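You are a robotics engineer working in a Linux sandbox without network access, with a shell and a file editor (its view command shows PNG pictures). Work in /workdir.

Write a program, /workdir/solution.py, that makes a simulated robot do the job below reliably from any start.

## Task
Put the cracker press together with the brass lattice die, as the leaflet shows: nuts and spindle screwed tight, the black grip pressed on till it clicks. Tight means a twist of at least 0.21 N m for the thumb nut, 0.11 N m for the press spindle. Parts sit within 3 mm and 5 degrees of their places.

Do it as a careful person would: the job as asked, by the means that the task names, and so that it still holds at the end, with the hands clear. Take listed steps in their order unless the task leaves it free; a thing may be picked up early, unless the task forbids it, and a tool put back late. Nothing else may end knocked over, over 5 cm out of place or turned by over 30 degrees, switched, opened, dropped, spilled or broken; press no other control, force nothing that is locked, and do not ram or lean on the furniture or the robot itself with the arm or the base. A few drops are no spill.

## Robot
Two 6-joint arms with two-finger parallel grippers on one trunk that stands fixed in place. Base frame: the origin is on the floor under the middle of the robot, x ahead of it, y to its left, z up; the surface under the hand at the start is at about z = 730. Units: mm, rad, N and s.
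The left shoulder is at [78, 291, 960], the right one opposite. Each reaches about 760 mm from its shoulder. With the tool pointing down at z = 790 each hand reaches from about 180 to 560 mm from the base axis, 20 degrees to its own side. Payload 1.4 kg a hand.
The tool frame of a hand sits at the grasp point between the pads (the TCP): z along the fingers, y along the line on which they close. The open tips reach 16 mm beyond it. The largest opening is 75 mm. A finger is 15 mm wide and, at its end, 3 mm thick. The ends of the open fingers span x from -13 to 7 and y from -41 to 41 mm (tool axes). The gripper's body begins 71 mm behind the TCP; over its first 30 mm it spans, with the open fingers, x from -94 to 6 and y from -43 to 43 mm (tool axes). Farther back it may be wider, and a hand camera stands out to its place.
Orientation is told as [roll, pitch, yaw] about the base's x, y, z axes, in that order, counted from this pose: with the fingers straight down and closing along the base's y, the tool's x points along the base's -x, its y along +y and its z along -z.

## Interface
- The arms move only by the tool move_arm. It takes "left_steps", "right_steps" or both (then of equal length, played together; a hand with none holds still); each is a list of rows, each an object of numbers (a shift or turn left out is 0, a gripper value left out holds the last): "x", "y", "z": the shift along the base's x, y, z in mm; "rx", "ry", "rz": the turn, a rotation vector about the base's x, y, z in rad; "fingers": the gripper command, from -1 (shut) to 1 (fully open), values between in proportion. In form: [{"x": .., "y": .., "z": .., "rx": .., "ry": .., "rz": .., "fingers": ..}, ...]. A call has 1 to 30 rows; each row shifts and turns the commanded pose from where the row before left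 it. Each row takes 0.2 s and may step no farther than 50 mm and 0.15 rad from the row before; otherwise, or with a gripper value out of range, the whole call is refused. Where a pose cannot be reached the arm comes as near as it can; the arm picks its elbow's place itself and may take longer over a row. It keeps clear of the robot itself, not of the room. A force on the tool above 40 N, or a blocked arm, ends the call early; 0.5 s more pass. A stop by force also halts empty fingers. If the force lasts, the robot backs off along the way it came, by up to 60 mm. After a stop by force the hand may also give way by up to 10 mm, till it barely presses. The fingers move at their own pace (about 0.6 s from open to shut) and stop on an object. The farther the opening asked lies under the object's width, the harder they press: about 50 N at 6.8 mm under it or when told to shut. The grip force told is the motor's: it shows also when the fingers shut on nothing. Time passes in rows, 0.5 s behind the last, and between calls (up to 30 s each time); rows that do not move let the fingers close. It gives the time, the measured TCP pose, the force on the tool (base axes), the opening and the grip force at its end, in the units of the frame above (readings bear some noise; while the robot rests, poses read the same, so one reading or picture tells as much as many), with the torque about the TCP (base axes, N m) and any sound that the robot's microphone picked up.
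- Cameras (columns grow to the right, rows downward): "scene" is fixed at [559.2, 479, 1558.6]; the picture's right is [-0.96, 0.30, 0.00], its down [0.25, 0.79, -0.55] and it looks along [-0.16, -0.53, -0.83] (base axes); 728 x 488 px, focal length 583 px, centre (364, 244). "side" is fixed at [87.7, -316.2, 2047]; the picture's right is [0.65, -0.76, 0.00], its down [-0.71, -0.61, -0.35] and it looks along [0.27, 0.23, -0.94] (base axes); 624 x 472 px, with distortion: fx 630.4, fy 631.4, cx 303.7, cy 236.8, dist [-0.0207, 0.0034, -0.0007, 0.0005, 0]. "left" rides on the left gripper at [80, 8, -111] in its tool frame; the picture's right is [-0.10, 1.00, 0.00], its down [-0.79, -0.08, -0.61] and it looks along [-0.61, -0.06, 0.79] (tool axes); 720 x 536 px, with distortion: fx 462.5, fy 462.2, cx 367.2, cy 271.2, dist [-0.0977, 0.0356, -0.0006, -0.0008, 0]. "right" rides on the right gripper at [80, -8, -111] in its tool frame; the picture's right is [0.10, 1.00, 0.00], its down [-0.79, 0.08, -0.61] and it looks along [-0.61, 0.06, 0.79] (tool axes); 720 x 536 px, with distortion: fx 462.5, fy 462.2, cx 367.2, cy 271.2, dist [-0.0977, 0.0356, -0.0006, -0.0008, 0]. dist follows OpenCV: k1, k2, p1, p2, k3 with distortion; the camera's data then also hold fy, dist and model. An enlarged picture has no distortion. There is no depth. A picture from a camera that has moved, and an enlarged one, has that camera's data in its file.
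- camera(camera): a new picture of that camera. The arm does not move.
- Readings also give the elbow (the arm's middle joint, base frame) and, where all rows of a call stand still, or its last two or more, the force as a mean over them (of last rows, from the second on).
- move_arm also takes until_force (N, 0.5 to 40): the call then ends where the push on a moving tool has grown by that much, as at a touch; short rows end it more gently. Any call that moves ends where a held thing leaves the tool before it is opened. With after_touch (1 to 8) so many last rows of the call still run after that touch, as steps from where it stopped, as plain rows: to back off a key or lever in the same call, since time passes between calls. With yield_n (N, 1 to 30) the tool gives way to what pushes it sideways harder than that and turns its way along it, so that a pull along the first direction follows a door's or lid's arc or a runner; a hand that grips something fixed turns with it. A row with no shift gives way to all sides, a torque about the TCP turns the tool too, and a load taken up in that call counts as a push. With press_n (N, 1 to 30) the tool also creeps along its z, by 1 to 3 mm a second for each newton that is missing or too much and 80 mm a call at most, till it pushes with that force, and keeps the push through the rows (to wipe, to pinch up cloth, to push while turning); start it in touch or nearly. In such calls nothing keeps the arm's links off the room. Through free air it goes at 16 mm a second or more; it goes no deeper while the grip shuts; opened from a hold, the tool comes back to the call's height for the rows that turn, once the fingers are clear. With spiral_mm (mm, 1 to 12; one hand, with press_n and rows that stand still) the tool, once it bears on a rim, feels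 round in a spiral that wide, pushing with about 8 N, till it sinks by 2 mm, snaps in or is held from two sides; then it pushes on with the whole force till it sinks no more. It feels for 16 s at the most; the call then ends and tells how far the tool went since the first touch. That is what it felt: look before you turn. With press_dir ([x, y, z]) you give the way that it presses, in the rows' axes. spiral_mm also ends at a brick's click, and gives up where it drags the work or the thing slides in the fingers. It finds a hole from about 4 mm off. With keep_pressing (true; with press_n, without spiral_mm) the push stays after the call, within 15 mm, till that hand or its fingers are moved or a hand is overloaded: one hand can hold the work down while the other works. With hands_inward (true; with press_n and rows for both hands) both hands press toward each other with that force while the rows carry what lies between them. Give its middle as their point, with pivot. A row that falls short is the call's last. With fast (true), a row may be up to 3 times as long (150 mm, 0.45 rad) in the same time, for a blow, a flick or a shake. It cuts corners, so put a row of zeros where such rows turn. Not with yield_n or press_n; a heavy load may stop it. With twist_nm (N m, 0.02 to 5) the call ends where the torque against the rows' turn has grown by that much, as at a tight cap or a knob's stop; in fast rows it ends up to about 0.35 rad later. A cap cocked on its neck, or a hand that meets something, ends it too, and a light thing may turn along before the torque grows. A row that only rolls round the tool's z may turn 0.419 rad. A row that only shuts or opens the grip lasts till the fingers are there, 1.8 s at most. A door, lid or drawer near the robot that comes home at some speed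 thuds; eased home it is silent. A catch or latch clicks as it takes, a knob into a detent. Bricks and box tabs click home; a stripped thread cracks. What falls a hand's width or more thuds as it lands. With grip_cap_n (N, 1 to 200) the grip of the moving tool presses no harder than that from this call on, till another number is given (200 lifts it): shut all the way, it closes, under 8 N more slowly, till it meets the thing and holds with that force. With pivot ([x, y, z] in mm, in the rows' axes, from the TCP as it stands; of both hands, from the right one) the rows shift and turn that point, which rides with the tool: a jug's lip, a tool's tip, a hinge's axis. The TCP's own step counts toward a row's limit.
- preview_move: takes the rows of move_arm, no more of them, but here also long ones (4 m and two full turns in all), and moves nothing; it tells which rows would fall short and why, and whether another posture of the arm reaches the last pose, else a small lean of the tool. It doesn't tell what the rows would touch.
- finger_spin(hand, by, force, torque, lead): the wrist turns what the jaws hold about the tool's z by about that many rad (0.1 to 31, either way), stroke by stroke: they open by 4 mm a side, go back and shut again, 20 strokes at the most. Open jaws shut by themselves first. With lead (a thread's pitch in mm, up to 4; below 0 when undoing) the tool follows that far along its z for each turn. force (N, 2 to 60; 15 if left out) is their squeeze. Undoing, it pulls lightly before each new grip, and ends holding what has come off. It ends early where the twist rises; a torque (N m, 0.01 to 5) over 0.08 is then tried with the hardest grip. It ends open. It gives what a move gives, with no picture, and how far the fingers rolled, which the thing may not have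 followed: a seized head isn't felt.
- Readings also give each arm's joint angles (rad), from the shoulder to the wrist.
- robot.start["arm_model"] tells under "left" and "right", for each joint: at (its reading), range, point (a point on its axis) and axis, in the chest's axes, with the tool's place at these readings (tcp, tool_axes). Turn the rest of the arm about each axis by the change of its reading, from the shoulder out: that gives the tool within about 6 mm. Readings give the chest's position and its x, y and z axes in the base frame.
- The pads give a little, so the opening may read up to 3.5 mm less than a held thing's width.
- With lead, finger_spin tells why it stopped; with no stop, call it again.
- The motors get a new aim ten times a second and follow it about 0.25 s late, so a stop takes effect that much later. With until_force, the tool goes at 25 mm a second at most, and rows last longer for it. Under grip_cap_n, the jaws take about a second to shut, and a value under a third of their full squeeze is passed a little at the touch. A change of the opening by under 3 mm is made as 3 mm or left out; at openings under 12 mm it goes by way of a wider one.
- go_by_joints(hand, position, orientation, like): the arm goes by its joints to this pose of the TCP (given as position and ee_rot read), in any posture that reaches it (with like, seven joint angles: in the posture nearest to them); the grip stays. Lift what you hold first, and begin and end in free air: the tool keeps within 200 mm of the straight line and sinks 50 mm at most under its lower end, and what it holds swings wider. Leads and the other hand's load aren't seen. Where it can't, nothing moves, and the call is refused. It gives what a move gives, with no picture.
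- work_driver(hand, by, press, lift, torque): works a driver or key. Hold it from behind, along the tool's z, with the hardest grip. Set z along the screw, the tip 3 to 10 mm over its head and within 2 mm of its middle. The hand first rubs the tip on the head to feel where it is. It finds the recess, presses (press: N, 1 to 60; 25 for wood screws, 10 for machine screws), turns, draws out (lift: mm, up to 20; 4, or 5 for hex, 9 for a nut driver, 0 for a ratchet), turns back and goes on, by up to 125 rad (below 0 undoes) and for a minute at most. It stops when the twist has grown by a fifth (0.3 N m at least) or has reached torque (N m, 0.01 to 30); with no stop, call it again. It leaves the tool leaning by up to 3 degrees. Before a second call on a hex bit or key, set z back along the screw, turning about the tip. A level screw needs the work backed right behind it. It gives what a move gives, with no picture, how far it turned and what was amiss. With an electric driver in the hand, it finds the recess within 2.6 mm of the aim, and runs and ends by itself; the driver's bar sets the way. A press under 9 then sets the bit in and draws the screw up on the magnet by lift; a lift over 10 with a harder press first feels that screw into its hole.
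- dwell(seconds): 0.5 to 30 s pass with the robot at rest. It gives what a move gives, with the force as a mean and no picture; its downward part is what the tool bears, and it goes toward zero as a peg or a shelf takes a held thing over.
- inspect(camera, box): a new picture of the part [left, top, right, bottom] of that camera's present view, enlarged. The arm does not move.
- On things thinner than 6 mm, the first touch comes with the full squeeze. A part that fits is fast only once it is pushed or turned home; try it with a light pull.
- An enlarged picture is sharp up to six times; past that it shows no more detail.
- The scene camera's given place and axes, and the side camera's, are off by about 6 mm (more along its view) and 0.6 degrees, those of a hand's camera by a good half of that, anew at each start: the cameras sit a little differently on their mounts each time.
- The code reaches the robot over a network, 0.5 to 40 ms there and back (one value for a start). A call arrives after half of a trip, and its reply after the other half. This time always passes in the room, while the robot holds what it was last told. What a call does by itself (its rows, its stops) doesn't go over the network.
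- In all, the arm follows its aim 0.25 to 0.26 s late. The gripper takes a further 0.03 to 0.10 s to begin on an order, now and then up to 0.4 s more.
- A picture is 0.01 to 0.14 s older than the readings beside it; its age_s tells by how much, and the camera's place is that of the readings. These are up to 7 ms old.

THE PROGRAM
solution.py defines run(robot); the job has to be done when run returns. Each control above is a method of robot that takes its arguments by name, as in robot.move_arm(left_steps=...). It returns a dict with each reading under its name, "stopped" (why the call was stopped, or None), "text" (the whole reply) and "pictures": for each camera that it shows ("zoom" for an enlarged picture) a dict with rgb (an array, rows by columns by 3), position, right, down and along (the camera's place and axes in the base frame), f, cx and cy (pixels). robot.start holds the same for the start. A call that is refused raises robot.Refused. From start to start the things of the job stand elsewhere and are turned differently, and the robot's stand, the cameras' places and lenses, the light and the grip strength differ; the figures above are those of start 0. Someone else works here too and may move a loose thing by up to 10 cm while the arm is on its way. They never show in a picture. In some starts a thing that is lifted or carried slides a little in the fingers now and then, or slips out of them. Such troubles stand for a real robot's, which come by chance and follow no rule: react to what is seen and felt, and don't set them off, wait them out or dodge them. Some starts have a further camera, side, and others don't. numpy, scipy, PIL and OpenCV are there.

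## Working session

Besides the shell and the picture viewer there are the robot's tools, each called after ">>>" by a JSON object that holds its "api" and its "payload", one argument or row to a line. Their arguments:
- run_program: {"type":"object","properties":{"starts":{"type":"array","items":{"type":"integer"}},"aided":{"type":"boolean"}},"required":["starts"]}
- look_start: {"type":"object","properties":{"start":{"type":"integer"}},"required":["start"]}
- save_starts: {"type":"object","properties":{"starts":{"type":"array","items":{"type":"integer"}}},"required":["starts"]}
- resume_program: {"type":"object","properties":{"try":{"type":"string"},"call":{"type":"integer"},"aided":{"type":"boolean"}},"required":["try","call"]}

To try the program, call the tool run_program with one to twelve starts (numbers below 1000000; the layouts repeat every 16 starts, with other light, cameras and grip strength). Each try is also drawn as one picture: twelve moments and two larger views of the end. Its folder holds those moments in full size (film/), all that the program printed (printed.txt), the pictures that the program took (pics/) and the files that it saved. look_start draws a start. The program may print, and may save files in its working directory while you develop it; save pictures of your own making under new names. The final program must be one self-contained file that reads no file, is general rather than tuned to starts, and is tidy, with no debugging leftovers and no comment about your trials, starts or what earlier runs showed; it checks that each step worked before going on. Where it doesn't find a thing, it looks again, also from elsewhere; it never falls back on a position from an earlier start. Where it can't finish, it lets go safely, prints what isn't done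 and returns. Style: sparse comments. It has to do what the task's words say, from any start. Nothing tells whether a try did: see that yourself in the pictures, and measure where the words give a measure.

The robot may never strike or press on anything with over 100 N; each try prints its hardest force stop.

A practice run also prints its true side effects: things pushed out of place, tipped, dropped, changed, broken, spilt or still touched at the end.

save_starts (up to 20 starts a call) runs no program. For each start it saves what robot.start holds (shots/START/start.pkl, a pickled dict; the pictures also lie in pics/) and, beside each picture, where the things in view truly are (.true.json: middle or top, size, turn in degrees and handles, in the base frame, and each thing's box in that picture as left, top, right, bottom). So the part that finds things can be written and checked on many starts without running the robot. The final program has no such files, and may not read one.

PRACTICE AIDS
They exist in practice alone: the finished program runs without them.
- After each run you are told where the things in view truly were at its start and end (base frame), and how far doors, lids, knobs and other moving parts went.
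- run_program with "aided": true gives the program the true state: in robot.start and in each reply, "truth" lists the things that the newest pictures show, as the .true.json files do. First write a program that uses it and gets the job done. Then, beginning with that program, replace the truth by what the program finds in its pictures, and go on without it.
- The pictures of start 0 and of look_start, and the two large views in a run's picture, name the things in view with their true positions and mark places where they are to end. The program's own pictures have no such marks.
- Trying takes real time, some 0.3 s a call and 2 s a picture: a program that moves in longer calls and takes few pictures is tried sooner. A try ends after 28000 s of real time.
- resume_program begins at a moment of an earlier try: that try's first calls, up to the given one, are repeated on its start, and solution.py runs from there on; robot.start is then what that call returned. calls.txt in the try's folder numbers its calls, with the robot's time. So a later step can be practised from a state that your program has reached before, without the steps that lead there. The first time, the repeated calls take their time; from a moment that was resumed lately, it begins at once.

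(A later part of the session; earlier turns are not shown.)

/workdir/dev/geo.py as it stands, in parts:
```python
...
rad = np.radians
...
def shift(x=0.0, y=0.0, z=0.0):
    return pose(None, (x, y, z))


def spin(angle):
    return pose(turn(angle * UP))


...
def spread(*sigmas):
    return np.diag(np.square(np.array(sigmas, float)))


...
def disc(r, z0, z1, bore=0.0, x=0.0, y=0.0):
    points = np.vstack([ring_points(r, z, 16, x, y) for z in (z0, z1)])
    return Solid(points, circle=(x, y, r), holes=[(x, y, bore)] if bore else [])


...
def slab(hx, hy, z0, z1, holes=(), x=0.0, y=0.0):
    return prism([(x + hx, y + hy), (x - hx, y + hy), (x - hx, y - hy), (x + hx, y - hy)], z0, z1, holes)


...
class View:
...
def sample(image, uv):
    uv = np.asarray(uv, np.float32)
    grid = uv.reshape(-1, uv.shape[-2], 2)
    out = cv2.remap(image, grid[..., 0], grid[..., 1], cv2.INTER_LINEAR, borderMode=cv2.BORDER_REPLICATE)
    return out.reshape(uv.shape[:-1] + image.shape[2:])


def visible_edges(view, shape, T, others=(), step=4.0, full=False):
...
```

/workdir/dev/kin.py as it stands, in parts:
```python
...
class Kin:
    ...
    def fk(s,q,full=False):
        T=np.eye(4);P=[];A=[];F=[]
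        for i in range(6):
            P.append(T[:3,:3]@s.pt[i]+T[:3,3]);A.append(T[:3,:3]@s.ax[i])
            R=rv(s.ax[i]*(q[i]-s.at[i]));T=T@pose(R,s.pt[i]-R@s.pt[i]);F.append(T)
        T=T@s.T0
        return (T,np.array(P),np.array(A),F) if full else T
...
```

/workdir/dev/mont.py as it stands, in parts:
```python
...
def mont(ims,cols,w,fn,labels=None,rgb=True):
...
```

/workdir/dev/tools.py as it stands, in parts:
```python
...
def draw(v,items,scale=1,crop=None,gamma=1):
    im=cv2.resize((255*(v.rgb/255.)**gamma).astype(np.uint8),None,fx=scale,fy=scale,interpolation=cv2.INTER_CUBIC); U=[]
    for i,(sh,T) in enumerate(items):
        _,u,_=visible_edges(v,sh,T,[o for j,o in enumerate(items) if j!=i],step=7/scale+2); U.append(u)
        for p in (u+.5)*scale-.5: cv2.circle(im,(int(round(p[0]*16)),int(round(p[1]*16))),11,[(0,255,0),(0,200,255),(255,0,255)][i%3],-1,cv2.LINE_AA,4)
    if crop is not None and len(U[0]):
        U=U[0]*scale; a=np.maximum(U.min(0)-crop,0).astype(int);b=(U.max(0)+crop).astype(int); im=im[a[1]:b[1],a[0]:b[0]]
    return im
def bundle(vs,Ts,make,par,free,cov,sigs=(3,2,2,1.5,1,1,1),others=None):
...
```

```bash
cd /workdir; cat dev/rob.py dev/tools.py dev/mont.py; cat dev/vis.py; for f in 6 7 8; do echo "#### t$f"; cat tmp/t$f.py; done
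```

```text
from kin import *
import time
np.set_printoptions(precision=2,suppress=True,linewidth=170)
class Rob:
    def __init__(s,robot,model=None):
        s.r=robot; s.last=robot.start
        st=robot.start if 'arm_model' in robot.start else model
        s.k={h:Kin(st,h) for h in('left','right')}
        s.cmd={h:read(robot.start,h) for h in s.k}
        s.log=[]; s.f=open('log.txt','w')
    def p(s,*a): print(*a,file=s.f,flush=True)
    def T(s,h): return read(s.last,h)
    def q(s,h): return joints(s.last,h)
    def rows(s,h,Ts,fingers=None,**kw):
        rows=[];A=s.cmd[h]
        for B in Ts:
            d=B[:3,3]-A[:3,3];w=lg(B[:3,:3]@A[:3,:3].T)
            row=dict(zip(['x','y','z','rx','ry','rz'],map(float,np.r_[d,w])))
            if fingers is not None: row['fingers']=fingers
            rows.append(row);A=B
        for i in range(0,len(rows),30):
            s.last=s.r.move_arm(**{h+'_steps':rows[i:i+30]},**kw)
            if s.last['stopped']:
                s.p('STOP',s.last['stopped']); s.cmd[h]=s.T(h); return False
        s.cmd[h]=A; return True
    def line(s,h,G,step=40,turn=.12,hold=0,**kw):
        A=s.cmd[h];w=lg(G[:3,:3]@A[:3,:3].T);d=G[:3,3]-A[:3,3]
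        n=max(1,int(np.ceil(max(np.linalg.norm(d)/step,np.linalg.norm(w)/turn))))
        return s.rows(h,[pose(rv(w*i/n)@A[:3,:3],A[:3,3]+d*i/n) for i in range(1,n+1)]+[G]*hold,**kw)
    def grip(s,h,gap,**kw): return s.rows(h,[s.cmd[h]],fingers=float(np.clip(gap/37.5-1,-1,1)),**kw)
    def pic(s,cam,box=None,tag=''):
        r=s.r.camera(camera=cam) if box is None else s.r.inspect(camera=cam,box=[int(b) for b in box])
        p=r['pictures'][cam if box is None else 'zoom']
        s.log.append(dict(cam=cam,box=box,tag=tag,pic=p,read={k:v for k,v in s.last.items() if k not in('pictures','text')},truth=r.get('truth'),cmd=dict(s.cmd)))
        return p
    def zoom(s,cam,full,X,size,tag=''):
        c=np.linalg.inv(campose(full))@np.r_[X,1]; u=full['f']*c[0]/c[2]+full['cx']; v=full['f']*c[1]/c[2]+full['cy']
        H,W=full['rgb'].shape[:2]; w=min(W,max(size*full['f']/c[2],W/6)); hh=w*H/W
        l=np.clip(u-w/2,0,W-w);t=np.clip(v-hh/2,0,H-hh)
        return s.pic(cam,[l,t,l+w,t+hh],tag)
    def save(s): pickle.dump(dict(start={k:v for k,v in s.r.start.items()},log=s.log),open('log.pkl','wb'))
from geo import *
from mont import mont
import pickle
np.set_printoptions(precision=2,suppress=True,linewidth=170)
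def draw(v,items,scale=1,crop=None,gamma=1):
    im=cv2.resize((255*(v.rgb/255.)**gamma).astype(np.uint8),None,fx=scale,fy=scale,interpolation=cv2.INTER_CUBIC); U=[]
    for i,(sh,T) in enumerate(items):
        _,u,_=visible_edges(v,sh,T,[o for j,o in enumerate(items) if j!=i],step=7/scale+2); U.append(u)
        for p in (u+.5)*scale-.5: cv2.circle(im,(int(round(p[0]*16)),int(round(p[1]*16))),11,[(0,255,0),(0,200,255),(255,0,255)][i%3],-1,cv2.LINE_AA,4)
    if crop is not None and len(U[0]):
        U=U[0]*scale; a=np.maximum(U.min(0)-crop,0).astype(int);b=(U.max(0)+crop).astype(int); im=im[a[1]:b[1],a[0]:b[0]]
    return im
def bundle(vs,Ts,make,par,free,cov,sigs=(3,2,2,1.5,1,1,1),others=None):
    par=dict(par); T0=list(Ts); Ts=list(Ts); Pi=inv(cov)
    for sig in sigs:
        sh=make(**par); n=len(free); H=np.eye(n)*.3; g=np.zeros(n); keep=[]; res=[]
        for i,(v,T) in enumerate(zip(vs,Ts)):
            X,u,nrm,ok,cnt=visible_edges(v,sh,T,others[i] if others else (),full=True)
            off,w0=nearest_edges(v,u,nrm,sig); A=edge_jacobian(v,X,u,nrm,T[:3,3]); eye=apply(inv(T),v.eye)
            B=np.stack([((v.pixel(apply(T,outline(make(**{**par,k:par[k]+.02}),eye,1,cnt)[0][ok]))-u)*nrm).sum(1)/.02 for k in free],1)
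            w=w0/(1+(off/(.8*sig))**2)**2/sig**2; res.append(np.mean(w0*(np.abs(off)<1)))
            Ha=inv((A*w[:,None]).T@A+Pi); C=(A*w[:,None]).T@B; ga=A.T@(w*off)-Pi@diff(T,T0[i])
            H+=(B*w[:,None]).T@B-C.T@Ha@C; g+=B.T@(w*off)-C.T@Ha@ga; keep.append((Ha,C,ga))
        d=np.linalg.solve(H,g)
        for k,x in zip(free,d): par[k]+=x
        Ts=[nudge(T,Ha@(ga-C@d)) for T,(Ha,C,ga) in zip(Ts,keep)]
    return {k:round(float(x),2) for k,x in par.items()},Ts,np.array(res)
import cv2,numpy as np
def mont(ims,cols,w,fn,labels=None,rgb=True):
    out=[]
    h=int(w*.745)
    for k,i in enumerate(ims):
        o=np.zeros((h,w,3),np.uint8); s=min(h/i.shape[0],w/i.shape[1]); i=cv2.resize(np.ascontiguousarray(i),None,fx=s,fy=s,interpolation=cv2.INTER_AREA if s<1 else cv2.INTER_CUBIC)[:h,:w]; o[:i.shape[0],:i.shape[1]]=i
        cv2.putText(o,str(labels[k] if labels else k),(4,16),0,.55,(0,255,255),1); out.append(o)
    while len(out)%cols: out.append(np.zeros_like(out[0]))
    m=np.vstack([np.hstack(out[i:i+cols]) for i in range(0,len(out),cols)])
    cv2.imwrite(fn,m[...,::-1] if rgb else m)
from kin import *
import cv2
from scipy.ndimage import map_coordinates
inv=np.linalg.inv
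def ap(T,X): return np.asarray(X)@T[:3,:3].T+T[:3,3]
def nudge(T,d): return pose(rv(d[3:])@T[:3,:3],T[:3,3]+d[:3])
def diff(A,B): return np.r_[A[:3,3]-B[:3,3],lg(A[:3,:3]@B[:3,:3].T)]
def ortho(T):
    u,_,v=np.linalg.svd(T[:3,:3]); return pose(u@v,T[:3,3])
class View:
    def __init__(s,p,T=None):
        s.rgb=p['rgb']; s.T=ortho(campose(p)) if T is None else T
        s.f=np.array([p['f'],p.get('fy',p['f'])]); s.c=np.array([p['cx'],p['cy']])-.5; s.dist=np.array(p.get('dist',np.zeros(5)),float)
        s.h,s.w=s.rgb.shape[:2]; s.img=cv2.GaussianBlur(np.sqrt(s.rgb.astype(np.float32)+8)*16,(0,0),.7)
    def px(s,X):
        C=(np.asarray(X)-s.T[:3,3])@s.T[:3,:3]; z=np.maximum(C[...,2],1); x=np.clip(C[...,0]/z,-1.5,1.5); y=np.clip(C[...,1]/z,-1.5,1.5)
        k1,k2,p1,p2,k3=s.dist; r=x*x+y*y; g=1+r*(k1+r*(k2+r*k3))
        return np.stack([x*g+2*p1*x*y+p2*(r+2*x*x),y*g+p1*(r+2*y*y)+2*p2*x*y],-1)*s.f+s.c
    def ray(s,uv):
        K=np.array([[s.f[0],0,s.c[0]],[0,s.f[1],s.c[1]],[0,0,1]])
        n=cv2.undistortPoints(np.asarray(uv,float).reshape(-1,1,2),K,s.dist).reshape(-1,2)
        return np.c_[n,np.ones(len(n))]@s.T[:3,:3].T
    def onplane(s,uv,z):
        d=s.ray(uv); return s.T[:3,3]+d*((z-s.T[2,3])/d[:,2])[:,None]
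    def at(s,uv,img=None):
        uv=np.asarray(uv,np.float32); m=uv.reshape(-1,uv.shape[-2],2) if uv.ndim>2 else uv[None]
        o=cv2.remap(s.img if img is None else img,m[...,0],m[...,1],cv2.INTER_LINEAR,borderMode=cv2.BORDER_REPLICATE)
        return o.reshape(uv.shape[:-1]+o.shape[2:])
def cyl(r,z0,z1,bore=0,x=0,y=0): return dict(r=r,z=(z0,z1),c=np.array([x,y],float),holes=[(x,y,bore)] if bore else [])
def box(hx,hy,z0,z1,holes=()): return dict(half=(hx,hy),z=(z0,z1),c=np.zeros(2),holes=list(holes))
def _slab(p,d,lo,hi):
    d=np.where(np.abs(d)<1e-9,1e-9,d); a=(lo-p)/d;b=(hi-p)/d; return np.minimum(a,b),np.maximum(a,b)
def _tube(P,D,c,r):
    o=P[:,:2]-c; a=(D[:,:2]**2).sum(1)+1e-12; b=(o*D[:,:2]).sum(1); q=b*b-a*((o*o).sum(1)-r*r); w=np.sqrt(np.maximum(q,0))
    return np.where(q>0,(-b-w)/a,1e9),np.where(q>0,(-b+w)/a,-1e9)
def hidden(shape,P,eye,skin=.15):
    D=eye-P; L=np.linalg.norm(D,axis=1); D=D/L[:,None]; out=np.zeros(len(P),bool)
    for s in shape:
        a,b=_slab(P[:,2],D[:,2],s['z'][0]+skin,s['z'][1]-skin); a=np.maximum(a,0); b=np.minimum(b,L)
        spans=[_tube(P,D,s['c'],s['r']-skin)] if 'r' in s else [_slab(P[:,i],D[:,i],skin-s['half'][i],s['half'][i]-skin) for i in(0,1)]
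        for lo,hi in spans: a=np.maximum(a,lo);b=np.minimum(b,hi)
        hit=b>a
        for x,y,r in s['holes']:
            lo,hi=_tube(P,D,np.array([x,y]),r+skin); hit&=~((lo<=a)&(hi>=b))
        out|=hit
    return out
def outline(shape,eye,n=1.0,counts=None):
    P=[];Tn=[];ids=[]
    def cnt(L): 
        return counts[len(P)] if counts else max(2,int(L*n))
    def seg(a,b):
        a=np.array(a,float);b=np.array(b,float);L=np.linalg.norm(b-a);k=cnt(L)
        t=(np.arange(k)+.5)/k; P.append(a+t[:,None]*(b-a));Tn.append(np.tile((b-a)/L,(k,1)))
    def circ(x,y,r,z):
        k=cnt(max(2*np.pi*r,12/n)); t=np.arange(k)*2*np.pi/k
        P.append(np.c_[x+r*np.cos(t),y+r*np.sin(t),np.full(k,z)]);Tn.append(np.c_[-np.sin(t),np.cos(t),0*t])
    for s in shape:
        z0,z1=s['z']
        if 'r' in s:
            e=eye[:2]-s['c'];a=np.arctan2(e[1],e[0]);b=np.arccos(min(1,s['r']/max(np.hypot(*e),1e-6)))
            for z in(z0,z1):circ(*s['c'],s['r'],z)
            for t in(a+b,a-b):
                p=s['c']+s['r']*np.array([np.cos(t),np.sin(t)]);seg([*p,z0],[*p,z1])
        else:
            hx,hy=s['half'];c=[(hx,hy),(-hx,hy),(-hx,-hy),(hx,-hy)]
            for i in range(4):
                for z in(z0,z1):seg([*c[i],z],[*c[i-1],z])
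                seg([*c[i],z0],[*c[i],z1])
        for x,y,r in s['holes']:
            for z in(z0,z1):circ(x,y,r,z)
    return np.vstack(P),np.vstack(Tn),[len(p) for p in P]
def samples(v,shape,T,others=(),mask=None,n=None):
    eye=ap(inv(T),v.T[:3,3]); n=n or min(2,v.f[0]/np.linalg.norm(eye)/4)
    P,Tn,cnt=outline(shape,eye,n); ok=~hidden(shape,P,eye); X=ap(T,P)
    for sh,To in others:
        I=inv(To); ok&=~hidden(sh,ap(I,X),ap(I,v.T[:3,3]),-.5)
    u=v.px(X); t=v.px(X+Tn@T[:3,:3].T*.1)-u; L=np.linalg.norm(t,axis=1); t/=L[:,None]+1e-12
    ok&=(u[:,0]>3)&(u[:,0]<v.w-4)&(u[:,1]>3)&(u[:,1]<v.h-4)
    if mask is not None: ok&=v.at(u,mask)<.5
    return P[ok],u[ok],np.c_[-t[ok,1],t[ok,0]],ok,cnt
def profile(v,u,nrm,R):
    k=np.arange(-R-1,R+2,1.); t=np.c_[nrm[:,1],-nrm[:,0]]
    g=u[:,None]+k[None,:,None]*nrm[:,None]
    I=sum(v.at(g+a*t[:,None]) for a in(-1.2,0,1.2))/3
    return np.linalg.norm(I[:,2:]-I[:,:-2],axis=2)/2
def match(v,u,nrm,sig):
    R=int(np.ceil(2.5*sig))+1; G=profile(v,u,nrm,R); m=G[:,1:-1]
    peak=(m>=G[:,:-2])&(m>G[:,2:]); off=np.arange(-R+1,R)+.5*(G[:,:-2]-G[:,2:])/np.minimum(G[:,:-2]-2*m+G[:,2:],-1e-6)*peak
    w=peak*m**2/(m**2+16)*m**.3*np.exp(-.5*(off/sig)**2); i=w.argmax(1); a=np.arange(len(u))
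    return off[a,i],(m[a,i]**2/(m[a,i]**2+16))*(w[a,i]>0)
def jac(v,X,nrm,o):
    u=v.px(X); G=np.stack([((v.px(X+e*.05)-u)*nrm).sum(1)/.05 for e in np.eye(3)],1)
    return np.c_[G,np.cross(X-o,G)]
def fit(v,shape,T,sigs=(6,4,3,2,1.5,1,1),prior=None,others=(),mask=None):
    T0=T; Pi=np.diag(1/np.array([30,30,30,.2,.2,.2])**2) if prior is None else prior
    for sig in sigs:
        P,u,nrm,_,_=samples(v,shape,T,others,mask)
        if len(P)<8: return T,0,Pi
        off,w0=match(v,u,nrm,sig); A=jac(v,ap(T,P),nrm,T[:3,3]); d=np.zeros(6); e0=diff(T,T0)
        for _ in range(5):
            r=off-A@d; w=w0/(1+(r/(.6*sig))**2)**2; H=(A*w[:,None]).T@A/(4*sig*sig)
            d=np.linalg.solve(H+Pi,A.T@(w*off)/(4*sig*sig)-Pi@e0)
        T=nudge(T,d)
    return T,float(np.mean(w0*(np.abs(off-A@d)<1))),H
def draw(v,items,scale=1,crop=None):
    im=cv2.resize(v.rgb,None,fx=scale,fy=scale,interpolation=cv2.INTER_CUBIC); U=[]
    for sh,T in items:
        _,u,_,_,_=samples(v,sh,T,[o for o in items if o[0] is not sh]); U.append(u)
        for p in (u+.5)*scale-.5: cv2.circle(im,(int(round(p[0]*16)),int(round(p[1]*16))),10,(0,255,0),-1,cv2.LINE_AA,4)
    if crop is not None:
        U=np.vstack(U)*scale; a=np.maximum(U.min(0)-crop,0).astype(int);b=(U.max(0)+crop).astype(int); im=im[a[1]:b[1],a[0]:b[0]]
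    return im
def red(v):
    c=cv2.GaussianBlur(v.rgb.astype(np.float32),(0,0),1)+4
    return ((c[...,0]>2.1*c[...,1])&(c[...,2]>.7*c[...,1])).astype(np.float32)
def stand(b=14,p0=58,p1=70,hx=35,hy=75,hole=21,rod=4,ry=60,pr=12,py=55,top=208,bx=55,by=85):
    return [box(bx,by,0,b),box(hx,hy,p0,p1,[(0,0,hole)])]+[cyl(pr,b,p0,0,0,s*py) for s in(1,-1)]+[cyl(rod,p1,top,0,0,s*ry) for s in(1,-1)]
def corners(s):
    if 'r' in s:
        t=np.arange(24)*np.pi/12; xy=s['c']+s['r']*np.c_[np.cos(t),np.sin(t)]
    else: xy=np.array([(1,1),(1,-1),(-1,-1),(-1,1)])*np.array(s['half'])
    return np.vstack([np.c_[xy,np.full(len(xy),z)] for z in s['z']])
def paint(v,shape,T,k=1,pad=0):
    m=np.zeros((v.h//k+2*pad,v.w//k+2*pad),np.uint8)
    for s in shape: cv2.fillConvexPoly(m,cv2.convexHull(np.round((v.px(ap(T,corners(s)))/k+pad)*8).astype(np.int32)),1,8,3)
    return m
def coarse(v,shape,T,reach,mask=None,rolls=(-.1,-.05,0,.05,.1),zooms=(-.05,0,.05)):
    k=2; m=red(v)*2-1
    if mask is not None: m*=1-mask
    R=int(reach/k); m=cv2.resize(m,(v.w//k,v.h//k),interpolation=cv2.INTER_AREA); m=cv2.copyMakeBorder(m,R,R,R,R,cv2.BORDER_CONSTANT,value=0)
    eye=v.T[:3,3]; d=T[:3,3]-eye; best=(-1e9,)
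    for a in rolls:
        for z in zooms:
            T1=nudge(T,np.r_[d*z,a*d/np.linalg.norm(d)]); t=paint(v,shape,T1,k).astype(np.float32)
            c=cv2.matchTemplate(m,t,cv2.TM_CCORR); _,s,_,at=cv2.minMaxLoc(c)
            if s>best[0]: best=(s,T1,(np.array(at)-R)*k,s/max(t.sum(),1))
    _,T1,sh,q=best; u=v.px(T1[:3,3]); a,b=v.ray([u,u+sh]); w=np.cross(a,b); w=rv(w/(np.linalg.norm(w)+1e-12)*np.arctan2(np.linalg.norm(w),a@b))
    return pose(w@T1[:3,:3],eye+w@(T1[:3,3]-eye)),q
def bundle(vs,Ts,make,par,free,masks=None,sigs=(3,2,2,1.5,1,1,1),priors=None,others=None):
    par=dict(par); T0=list(Ts); Ts=list(Ts)
    for sig in sigs:
        sh=make(**par); n=len(free); H=np.eye(n)*.01; g=np.zeros(n); keep=[]; res=[]
        for i,(v,T) in enumerate(zip(vs,Ts)):
            P,u,nrm,ok,cnt=samples(v,sh,T,others[i] if others else (),masks[i] if masks else None)
            off,w0=match(v,u,nrm,sig); A=jac(v,ap(T,P),nrm,T[:3,3]); eye=ap(inv(T),v.T[:3,3])
            B=np.stack([((v.px(ap(T,outline(make(**{**par,k:par[k]+.02}),eye,1,cnt)[0][ok]))-u)*nrm).sum(1)/.02 for k in free],1)
            w=w0/(1+(off/(.8*sig))**2)**2; res.append(np.mean(w0*(np.abs(off)<.7)))
            Pi=np.eye(6)*1e-4 if priors is None else priors[i]
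            Ha=inv((A*w[:,None]).T@A+Pi); C=(A*w[:,None]).T@B; ga=A.T@(w*off)-Pi@diff(T,T0[i])
            H+=(B*w[:,None]).T@B-C.T@Ha@C; g+=B.T@(w*off)-C.T@Ha@ga; keep.append((Ha,C,ga))
        d=np.linalg.solve(H,g)
        for k,x in zip(free,d): par[k]+=x
        Ts=[nudge(T,Ha@(ga-C@d)) for T,(Ha,C,ga) in zip(Ts,keep)]
    return par,Ts,res,np.sqrt(np.diag(inv(H)))*.5
#### t6
import sys; sys.path.insert(0,'dev')
from tools import *
from kin import read
ims=[]
for i in range(16):
  s=pickle.load(open(f'shots/{i}/start.pkl','rb'))
  for h in('left','right'):
    v=View(s['pictures'][h]); v.T=inv(read(s,h))@v.T
    sh=finger_edges(75); best=None
    dark=v.showing(cv2.GaussianBlur(v.rgb.max(2),(0,0),1.5)<75)
    cov=spread(8,8,8,.006,.006,.006)
    for a in(-8,0,8):
        T=fit([dark],sh,pose(None,a*v.T[:3,2]),cov,(20,14,10,6,4),mean=np.eye(4))[0]
        c=fit([v],sh,T,cov,mean=np.eye(4))
        if best is None or c[1]>best[1]: best=c
    T=best[0]; print(i,h,round(best[1],2),-T[:3,3]@v.T[:3,:3],-T[:3,3],np.degrees(rotvec(T[:3,:3])))
    if i<2: ims.append(draw(v,[(sh,T)],2,10,.6))
mont(ims,2,740,'tmp/a.png')
#### t7
import sys; sys.path.insert(0,'dev')
from tools import *
from kin import read,Kin,joints
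from scipy.optimize import least_squares
D=pickle.load(open('runs/004_start8/log.pkl','rb'));L=D['log'][:52]
S=shift(485,-25,742)
_,Ts,res=pickle.load(open('tmp/ba.pkl','rb'))
def stand(b=12,p0=60,p1=72,hx=39,hy=80,hole=21,rod=4,ry=62,pr=13,top=209.5,bx=55,by=85,b0=1):
    return [slab(bx,by,b0,b),slab(hx,hy,p0,p1,[(0,0,hole)])]+[disc(pr,12,p0,y=s*ry) for s in(1,-1)]+[disc(rod,p1,top,y=s*ry) for s in(1,-1)]
par=dict(b=11,p0=60,p1=72,hx=39,hy=80,hole=21,rod=4,ry=62,pr=13,top=209.5,bx=55,by=85,b0=1)
M={'left':shift(5.13,2.78,-2.3),'right':shift(-3.59,-2.45,3.8)}
vs=[View(l['pic']) for l in L]
for v,l in zip(vs,L): v.covers=[(hand_shape(75),read(l['read'],l['cam'])@inv(M[l['cam']]))]
U=shift(z=72)
def grav(k,q):
    T,P,A,F=k.fk(q,True)
    pts=[((P[1]+P[2])/2,1.3,1),((P[2]+P[3])/2,1.,2),(P[3],.4,2),(P[4],.4,3),(apply(T,[-44,0,-130]),1.0,5)]
    return np.array([sum(np.cross(c-P[i],[0,0,-9.81*m])@A[i] for c,m,l in pts if l>=i) for i in range(6)])/1000
K={h:Kin(D['start'],h) for h in M}
Q=[joints(l['read'],l['cam']) for l in L]; G=[grav(K[l['cam']],q) for l,q in zip(L,Q)]
def pred(x,i):
    h=L[i]['cam'];k=K[h];q=Q[i];T=read(L[i]['read'],h);c=vs[i].T
    Tt=shift(*x[18:21])@k.fk(q+x[:6]+x[12:18]*G[i])@inv(k.fk(q))@T
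    cam=Tt@M[h]@inv(T)@c@pose(turn(x[9:12]),x[6:9])
    P=c@inv(cam)@S@U; P[:3,3]=c[:3,3]+(P[:3,3]-c[:3,3])*(1+x[21])
    return P
res=np.array(res);good=res>.66
for it in range(3):
  for h,a in(('right',0),('left',26)):
    idx=[i for i in range(a,a+26) if good[i]]
    def f(x):
        r=[diff(Ts[i]@U,pred(x,i))*[1,1,1,300,300,300] for i in idx]
        return np.r_[np.ravel(r),x[:6]/.05,x[6:9]/.7,x[9:12]/.006,x[12:18]/.01,x[18:21]*.2,x[21]*20]
    o=least_squares(f,np.zeros(22),loss='soft_l1',x_scale=np.r_[[.01]*6,1,1,1,[.01]*9,1,1,1,.01]); r=o.fun[:6*len(idx)].reshape(-1,6)/[1,1,1,5.24,5.24,5.24]
    print(h,len(idx),'rms',r.std(0),'\n  dq',np.degrees(o.x[:6]),'cam',o.x[6:9],np.degrees(o.x[9:12]),'c',np.degrees(o.x[12:18]),o.x[18:21],o.x[21]*100)
    for i in range(a,a+26): Ts[i]=fit([vs[i]],stand(**par),pred(o.x,i)@inv(U),spread(5,5,5,.02,.02,.02),(3,2,1.5,1,1))[0]
  par,Ts,res=bundle(vs,Ts,stand,par,[k for k in par if k not in('ry','p1')],spread(10,10,10,.05,.05,.05),sigs=(1.5,1,1,1)); print(par,res.min(),res.mean()); good=res>.55
#### t8
import sys; sys.path.insert(0,'dev')
from tools import *
from kin import read,Kin,joints
D=pickle.load(open('runs/009_start8/log.pkl','rb'));L=D['log']
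tr={}
for t in D['start']['truth']: tr.setdefault(t['name'],t)
X={'right':([-0.83,-0.28,0.45,2.52,-1.56,1.14],[10.88,-0.91,1.35],shift(-3.59,-2.45,3.8)),'left':([-0.29,-0.46,0.03,0.3,-1.23,0.96],[0,2.4,.9],shift(5.13,2.78,-2.3))}
def view(l):
    h=l['cam'];v=View(l['pic']);k=Kin(D['start'],h);q=joints(l['read'],h);T=read(l['read'],h);dq,b,M=X[h]
    Tt=shift(*b)@k.fk(q+rad(dq))@inv(k.fk(q))@T; v.T=Tt@M@inv(T)@v.T; v.covers=[(hand_shape(75),Tt)]; return v
def flow(v,blur):
    gx=cv2.Sobel(v.tone,-1,1,0)/8;gy=cv2.Sobel(v.tone,-1,0,1)/8
    a,b,c=(gx*gx).sum(2),(gy*gy).sum(2),(gx*gy).sum(2)
    return cv2.GaussianBlur(np.dstack([a-b,2*c])/(a+b+8)[...,None],(0,0),blur)
def search(v,sh,T,reach=14):
    F=flow(v,2.5); best=(-1,)
    for dz in(-6,-3,0,3,6):
        T1=shift(*(dz*v.T[:3,2]))@T
        Xs,uv,n=visible_edges(v,sh,T1,step=8); s=v.f[0]/norm(T[:3,3]-v.eye); g=np.arange(-reach*s,reach*s,3); G=np.stack(np.meshgrid(g,g),-1).reshape(-1,2)
        o=np.c_[n[:,0]**2-n[:,1]**2,2*n[:,0]*n[:,1]]
        sc=(sample(F,G[:,None]+uv)*o).sum(2).mean(1); i=sc.argmax()
        if sc[i]>best[0]: best=(sc[i],shift(*(v.T[:3,:2]@G[i]/s))@T1)
    return best[1]
def hexa(R,z0,z1,ph=0): return prism(ring_points(R,0,6,phase=ph),z0,z1)
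mk={
'lattice die':(lambda r,z0,z1,rb,h,rp:[disc(r,z0,z1),disc(rb,z1,h),disc(rp,h-.01,h+.01)],dict(r=29,z0=8,z1=14,rb=22,h=34,rp=17),['z0','z1','rb','rp']),
'sealing ring':(lambda r,h,b:[disc(r,0,h,b)],dict(r=29,h=8,b=23),['b']),
'piston':(lambda r,z,rs,h:[disc(r,0,z),disc(rs,z,h)],dict(r=22,z=25,rs=8,h=50),['z','rs']),
'press barrel':(lambda r,h,b:[disc(r,0,h,b)],dict(r=27,h=80,b=23),['b']),
'barrel collar':(lambda r,z,h,b:[disc(r,z,h,b),disc(22,0,z,b)],dict(r=29,z=6,h=15,b=12),['z','b']),
'thumb nut':(lambda r,h,b:[disc(r,0,h,b)],dict(r=14.7,h=14,b=5),['h','b']),
'socket':(lambda r,h,b:[disc(r,0,h,b)],dict(r=14,h=22,b=6.5),['r','b']),
'hand grip':(lambda R,z0,h,rs:[hexa(R,z0,h),disc(rs,0,z0)],dict(R=28,z0=16,h=28,rs=12),['z0','rs','R']),
'press spindle':(lambda r,a,b,rt,rp,z0,z1:[disc(r,a,b),disc(rt,z0,a),disc(rp,b,z1)],dict(r=14,a=-7,b=14,rt=6,rp=6,z0=-29,z1=29),['a','b','rt','rp','z1']),
}
ims=[]
for name,(make,par,free) in mk.items():
    vs=[view(l) for l in L if l['tag']==name]
    if name=='socket': T=shift(565,-185,742)
    elif name=='press spindle': T=shift(*tr[name]['centre'])@spin(rad(tr[name]['yaw']+90))@pose(turn([0,np.pi/2,0]))
    else: T=shift(*tr[name]['centre'][:2],742)@spin(rad(tr[name]['yaw']))
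    if name=='press spindle':
        c=[shift(*tr[name]['centre'])@spin(rad(tr[name]['yaw']+a))@pose(turn([0,np.pi/2,0])) for a in(0,90,180,270)]
        T=max(c,key=lambda T:fit(vs[:1],make(**par),search(vs[0],make(**par),T),spread(3,3,3,.03,.03,.03))[1]); print(T[:3,2],tr[name])
    if name=='hand grip':
        T=max([T@spin(a) for a in rad([0,15,30,45])],key=lambda T:fit(vs[1:2],make(**par),search(vs[1],make(**par),T),spread(3,3,3,.01,.01,.1))[1])
    Ts=[search(v,make(**par),T) for v in vs]
    par,Ts,res=bundle(vs,Ts,make,par,free,spread(4,4,4,.006,.006,.05),sigs=(8,6,6,4,4,3,2,2,1.5,1))
    print(name,par,res,[t[:3,3]-T[:3,3] for t in Ts],T[:3,3])
    ims+=[draw(v,[(make(**par),t)],1,15,.7) for v,t in list(zip(vs,Ts))[-1:]]
mont(ims,3,510,'tmp/a.png')
```

View /workdir/start0/pics/000_scene.png

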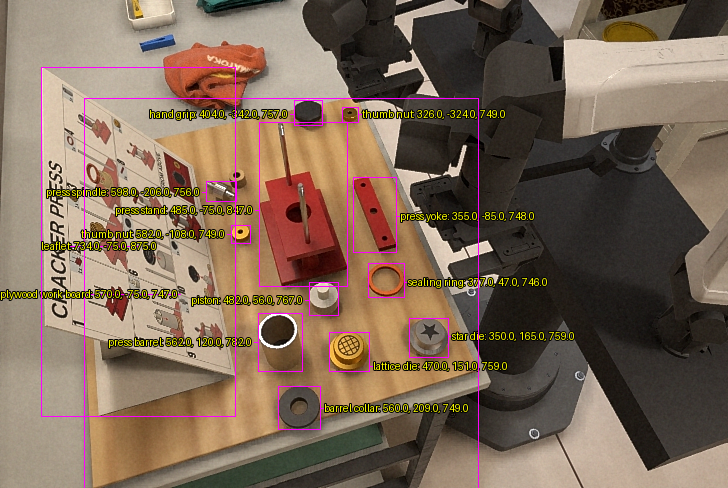

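```bash
cd /workdir; cat > tmp/t9.py <<'E'
import sys; sys.path.insert(0,'dev')
from tools import *
from kin import Kin
for st in (0,5):
  s=pickle.load(open(f'shots/{st}/start.pkl','rb'))
  for h in('left','right'):
    k=Kin(s,h); T,P,A,_=k.fk(np.zeros(6),True)
    np.set_printoptions(precision=3)
    print(h,'\n',np.c_[P,A,k.lim],'\n',T[:3]) if st==0 or h=='left' else 0
print([k for k in s if k not in('pictures',)])
print(s['arm_model']['left'].keys())
import json
print(json.dumps(json.load(open('shots/0/pics/000_scene.true.json')))[:3000])
E
python3 tmp/t9.py
```

```text
left 
 [[  60.     300.     919.1      0.       0.      -1.      -2.583    3.019]
 [  80.036  299.943  960.      -0.       1.       0.      -1.536    2.059]
 [  79.994  299.931 1223.968   -0.       1.      -0.       0.035    3.054]
 [  20.029  299.947 1468.967   -0.       1.       0.      -1.536    1.536]
 [ -19.444  299.972 1542.953   -1.      -0.       0.       0.035    3.107]
 [  20.077  264.657 1542.981   -0.       1.       0.      -2.059    2.059]] 
 [[   1.       0.       0.      64.032]
 [   0.      -0.      -1.     133.709]
 [  -0.       1.      -0.    1542.919]]
right 
 [[  60.    -300.     919.1      0.       0.       1.      -2.583    3.019]
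 [  80.032 -300.015  960.      -0.       1.       0.      -1.536    2.059]
 [  80.041 -299.963 1224.      -0.       1.      -0.       0.035    3.054]
 [  20.062 -299.985 1468.921   -0.       1.       0.      -1.536    1.536]
 [ -19.501 -300.042 1542.897    1.       0.      -0.       0.035    3.107]
 [  19.995 -264.713 1542.901   -0.       1.       0.      -2.059    2.059]] 
 [[   1.      -0.      -0.      64.059]
 [   0.       0.       1.    -133.7  ]
 [  -0.      -1.       0.    1542.899]]
left 
 [[  60.     300.     919.1      0.       0.      -1.      -2.583    3.019]
 [  80.014  300.01   960.       0.       1.       0.      -1.536    2.059]
 [  80.008  300.005 1224.033    0.       1.      -0.       0.035    3.054]
 [  19.99   299.949 1469.014    0.       1.       0.      -1.536    1.536]
 [ -19.527  299.953 1543.011   -1.       0.       0.       0.035    3.107]
 [  19.958  264.639 1543.04     0.       1.       0.      -2.059    2.059]] 
 [[   1.       0.      -0.      63.985]
 [  -0.      -0.      -1.     133.6  ]
 [  -0.       1.      -0.    1542.998]]
['stopped', 'text', 'time_s', 'left_position', 'left_ee_rot', 'left_wrist_force', 'left_torque', 'left_finger_gap', 'left_gripper_force', 'left_joint angles', 'left_elbow', 'right_position', 'right_ee_rot', 'right_wrist_force', 'right_torque', 'right_finger_gap', 'right_gripper_force', 'right_joint angles', 'right_elbow', 'chest position', 'chest axes', 'arm_model']
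dict_keys(['at', 'range', 'point', 'axis', 'slides', 'tcp', 'tool_axes'])
{"time_s": 0.0, "things": [{"name": "lattice die", "centre": [470.0, 151.0, 759.0], "size": [58.0, 58.0, 34.0], "yaw": -80.0, "tilt": 0, "foot_top_z": [742.0, 776.0], "box": [329, 332, 369, 371]}, {"name": "sealing ring", "centre": [377.0, 47.0, 746.0], "size": [58.0, 58.0, 8.0], "yaw": -108.0, "tilt": 0, "foot_top_z": [742.0, 750.0], "box": [368, 263, 404, 297]}, {"name": "press barrel", "centre": [562.0, 120.0, 782.0], "size": [54.0, 54.0, 80.0], "yaw": 165.0, "tilt": 0, "foot_top_z": [742.0, 822.0], "box": [258, 313, 302, 371]}, {"name": "piston", "centre": [482.0, 56.0, 767.0], "size": [44.0, 44.0, 50.0], "yaw": -55.0, "tilt": 0, "foot_top_z": [742.0, 792.0], "box": [309, 282, 338, 315]}, {"name": "barrel collar", "centre": [560.0, 209.0, 749.0], "size": [58.0, 58.0, 15.0], "yaw": 80.0, "tilt": 0, "foot_top_z": [742.0, 757.0], "box": [278, 386, 320, 429]}, {"name": "press yoke", "centre": [355.0, -85.0, 748.0], "size": [152.0, 30.0, 12.0], "yaw": -90.0, "tilt": 0, "foot_top_z": [742.0, 754.0], "box": [353, 177, 396, 252]}, {"name": "thumb nut", "centre": [582.0, -108.0, 749.0], "size": [30.0, 29.0, 14.0], "yaw": 52.0, "tilt": 0, "foot_top_z": [742.0, 756.0], "box": [231, 225, 250, 243]}, {"name": "thumb nut", "centre": [326.0, -324.0, 749.0], "size": [30.0, 29.0, 14.0], "yaw": 76.0, "tilt": 0, "foot_top_z": [742.0, 756.0], "box": [342, 107, 358, 122]}, {"name": "press spindle", "centre": [598.0, -206.0, 756.0], "size": [28.0, 28.0, 58.0], "yaw": -47.0, "tilt": 90, "foot_top_z": [742.0, 770.0], "box": [206, 181, 236, 201]}, {"name": "hand grip", "centre": [404.0, -342.0, 757.0], "size": [54.0, 54.0, 30.0], "yaw": -16.0, "tilt": 0, "foot_top_z": [742.0, 771.0], "box": [294, 100, 322, 125]}, {"name":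 "star die", "centre": [350.0, 165.0, 759.0], "size": [58.0, 58.0, 34.0], "yaw": -90.0, "tilt": 0, "foot_top_z": [742.0, 776.0], "box": [409, 318, 448, 357]}, {"name": "press stand", "centre": [485.0, -75.0, 847.0], "size": [170.0, 110.0, 210.0], "yaw": -90.0, "tilt": 0, "foot_top_z": [742.0, 951.0], "box": [259, 122, 347, 286]}, {"name": "plywood work board", "centre": [570.0, -75.0, 747.0], "size": [610.0, 550.0, 34.0], "yaw": -90.0, "tilt": 0, "foot_top_z": [730.0, 764.0], "box": [84, 98, 478, 488]}, {"name": "leaflet", "centre": [734.0, -75.0, 875.0], "size": [420.0, 193.0, 265.0], "yaw": -90.0, "tilt": 0, "foot_top_z": [742.0, 1007.0], "box": [41, 67, 235, 416]}]}
```

```bash
cd /workdir; cat > tmp/t10.py <<'E'
import sys; sys.path.insert(0,'dev')
from tools import *
D=pickle.load(open('runs/004_start8/log.pkl','rb'));L=D['log']
print([(i,l['cam'],l['tag']) for i,l in enumerate(L) if i>=52])
D9=pickle.load(open('runs/009_start8/log.pkl','rb'))
print([(i,l['cam'],l['tag']) for i,l in enumerate(D9['log'])])
ims=[l['pic']['rgb'] for l in L[52:] if l['tag'] in('press yoke','press stand','lattice die','thumb nut','barrel collar')]
mont(ims,3,520,'tmp/a.png')
E
python3 tmp/t10.py
```

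```text
[(52, 'scene', ''), (53, 'scene', 'lattice die'), (54, 'scene', 'sealing ring'), (55, 'scene', 'press barrel'), (56, 'scene', 'piston'), (57, 'scene', 'barrel collar'), (58, 'scene', 'press yoke'), (59, 'scene', 'thumb nut'), (60, 'scene', 'thumb nut'), (61, 'scene', 'press spindle'), (62, 'scene', 'hand grip'), (63, 'scene', 'press stand'), (64, 'scene', 'star die')]
[(0, 'right', 'hand grip full'), (1, 'right', 'hand grip'), (2, 'right', 'hand grip full'), (3, 'right', 'hand grip'), (4, 'right', 'hand grip full'), (5, 'right', 'hand grip'), (6, 'right', 'press spindle full'), (7, 'right', 'press spindle'), (8, 'right', 'press spindle full'), (9, 'right', 'press spindle'), (10, 'right', 'press spindle full'), (11, 'right', 'press spindle'), (12, 'right', 'thumb nut full'), (13, 'right', 'thumb nut'), (14, 'right', 'thumb nut full'), (15, 'right', 'thumb nut'), (16, 'right', 'socket full'), (17, 'right', 'socket'), (18, 'right', 'rodtop full'), (19, 'right', 'rodtop'), (20, 'right', 'rodtop full'), (21, 'right', 'rodtop'), (22, 'left', 'lattice die full'), (23, 'left', 'lattice die'), (24, 'left', 'lattice die full'), (25, 'left', 'lattice die'), (26, 'left', 'lattice die full'), (27, 'left', 'lattice die'), (28, 'left', 'sealing ring full'), (29, 'left', 'sealing ring'), (30, 'left', 'piston full'), (31, 'left', 'piston'), (32, 'left', 'piston full'), (33, 'left', 'piston'), (34, 'left', 'piston full'), (35, 'left', 'piston'), (36, 'left', 'press barrel full'), (37, 'left', 'press barrel'), (38, 'left', 'press barrel full'), (39, 'left', 'press barrel'), (40, 'left', 'press barrel full'), (41, 'left', 'press barrel'), (42, 'left', 'barrel collar full'), (43, 'left', 'barrel collar'), (44, 'left', 'barrel collar full'), (45, 'left', 'barrel collar'), (46, 'left',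 'barrel collar full'), (47, 'left', 'barrel collar')]
```

View /workdir/tmp/a.png

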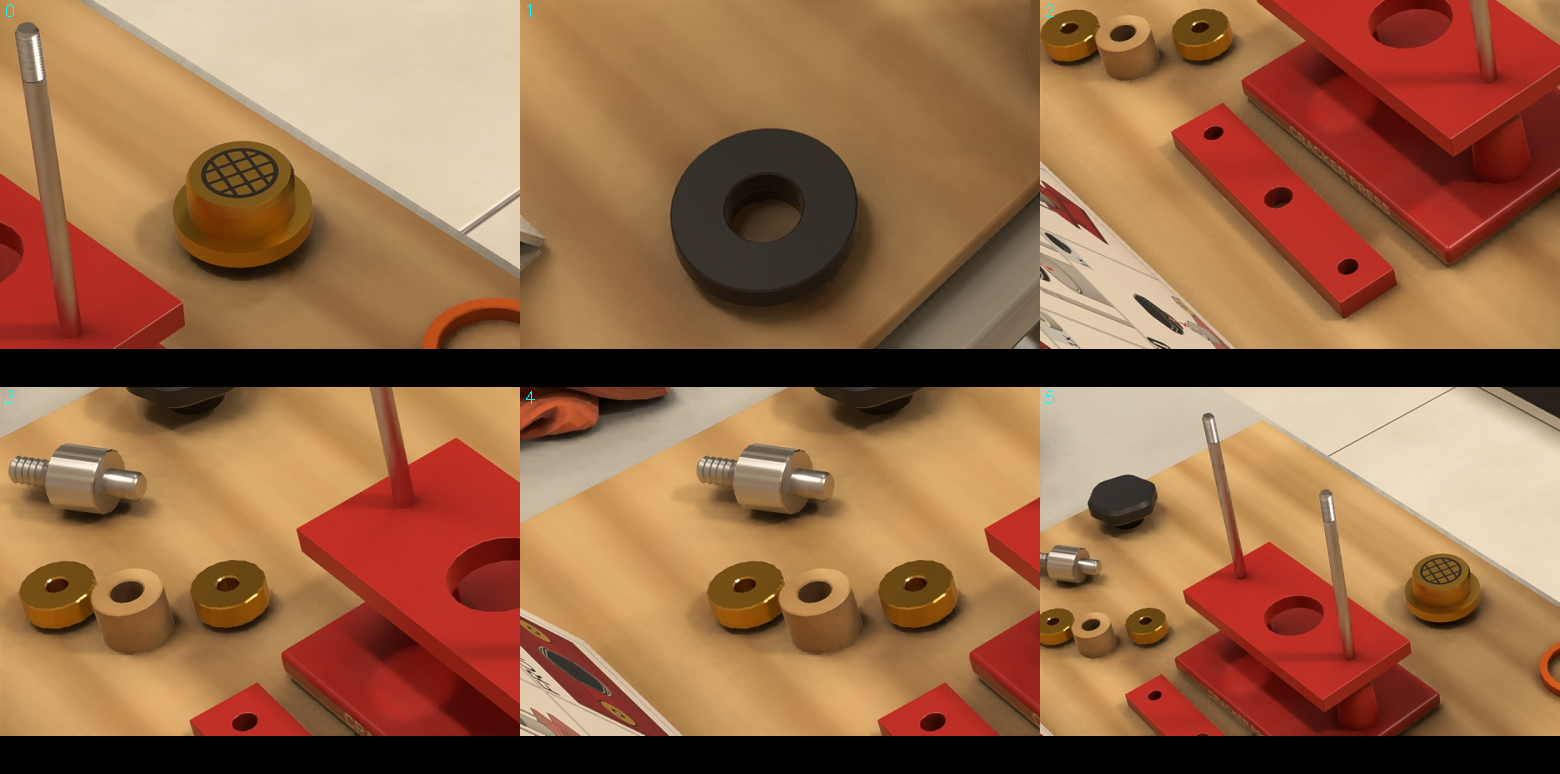

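```bash
cd /workdir; cat > tmp/t10.py <<'E'
import sys; sys.path.insert(0,'dev')
from tools import *
D=pickle.load(open('runs/004_start8/log.pkl','rb'));L=D['log']
tr={t['name']:t for t in D['start']['truth']}
def flow(v,blur):
    gx=cv2.Sobel(v.tone,-1,1,0)/8;gy=cv2.Sobel(v.tone,-1,0,1)/8
    a,b,c=(gx*gx).sum(2),(gy*gy).sum(2),(gx*gy).sum(2)
    return cv2.GaussianBlur(np.dstack([a-b,2*c])/(a+b+8)[...,None],(0,0),blur)
def search(v,sh,T,reach=20):
    F=flow(v,2.5); best=(-1,)
    for dz in(-10,0,10):
        T1=shift(*(dz*v.T[:3,2]))@T
        Xs,uv,n=visible_edges(v,sh,T1,step=8); s=v.f[0]/norm(T[:3,3]-v.eye); g=np.arange(-reach*s,reach*s,3); G=np.stack(np.meshgrid(g,g),-1).reshape(-1,2)
        o=np.c_[n[:,0]**2-n[:,1]**2,2*n[:,0]*n[:,1]]
        sc=(sample(F,G[:,None]+uv)*o).sum(2).mean(1); i=sc.argmax()
        if sc[i]>best[0]: best=(sc[i],shift(*(v.T[:3,:2]@G[i]/s))@T1)
    return best[1]
def yoke(hx,hy,h,ry,r,m): return [slab(hx,hy,0,h,[(0,ry,r),(0,-ry,r),(0,0,m)])]
par=dict(hx=15,hy=76,h=12,ry=61,r=5,m=6.5)
v=View(L[58]['pic']);t=tr['press yoke'];print(t)
T=search(v,yoke(**par),shift(*t['centre'][:2],742)@spin(rad(t['yaw']+90)))
par,Ts,res=bundle([v],[T],yoke,par,['hx','h','ry','r','m'],spread(9,9,9,.01,.01,.03),sigs=(5,4,3,2,2,1.5,1,1,1));print(par,res,Ts[0][:3,3])
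ims=[draw(v,[(yoke(**par),Ts[0])],2,15)]
def stand(b=12,p0=60,p1=72,hx=39,hy=80,hole=21,rod=4,ry=62,pr=13,top=209.5,bx=55,by=85,b0=1,py=60):
    return [slab(bx,by,b0,b),slab(hx,hy,p0,p1,[(0,0,hole)])]+[disc(pr,12,p0,y=s*py) for s in(1,-1)]+[disc(rod,p1,top,y=s*ry) for s in(1,-1)]
p=dict(b=12,p0=60,p1=72,hx=38,hy=78,hole=20.3,rod=4,ry=60,pr=13,top=209.5,bx=55,by=85,b0=1,py=60)
v=View(L[63]['pic']); T=search(v,stand(**p),shift(485,-25,742))
p,Ts,res=bundle([v],[T],stand,p,['b','p0','p1','hx','hy','hole','rod','ry','top','bx'],spread(9,9,9,.01,.01,.01),sigs=(5,4,3,2,2,1.5,1,1,1));print(p,res,Ts[0][:3,3])
ims+=[draw(v,[(stand(**p),Ts[0])],2,15)]
mont(ims,2,800,'tmp/a.png')
E
python3 tmp/t10.py
```

```text
{'name': 'press yoke', 'centre': [573.0, -28.0, 748.0], 'size': [152.0, 30.0, 12.0], 'yaw': 87.0, 'tilt': 0, 'foot_top_z': [742.0, 754.0]}
{'hx': 14.94, 'hy': 76.0, 'h': 11.73, 'ry': 60.09, 'r': 4.76, 'm': 6.8} [0.94] [590.58 -21.49 740.38]
{'b': 10.52, 'p0': 59.15, 'p1': 70.65, 'hx': 38.25, 'hy': 78.68, 'hole': 20.63, 'rod': 3.94, 'ry': 60.64, 'pr': 13.0, 'top': 209.14, 'bx': 55.47, 'by': 85.0, 'b0': 1.0, 'py': 60.0} [0.83] [500.74 -21.44 739.17]
```

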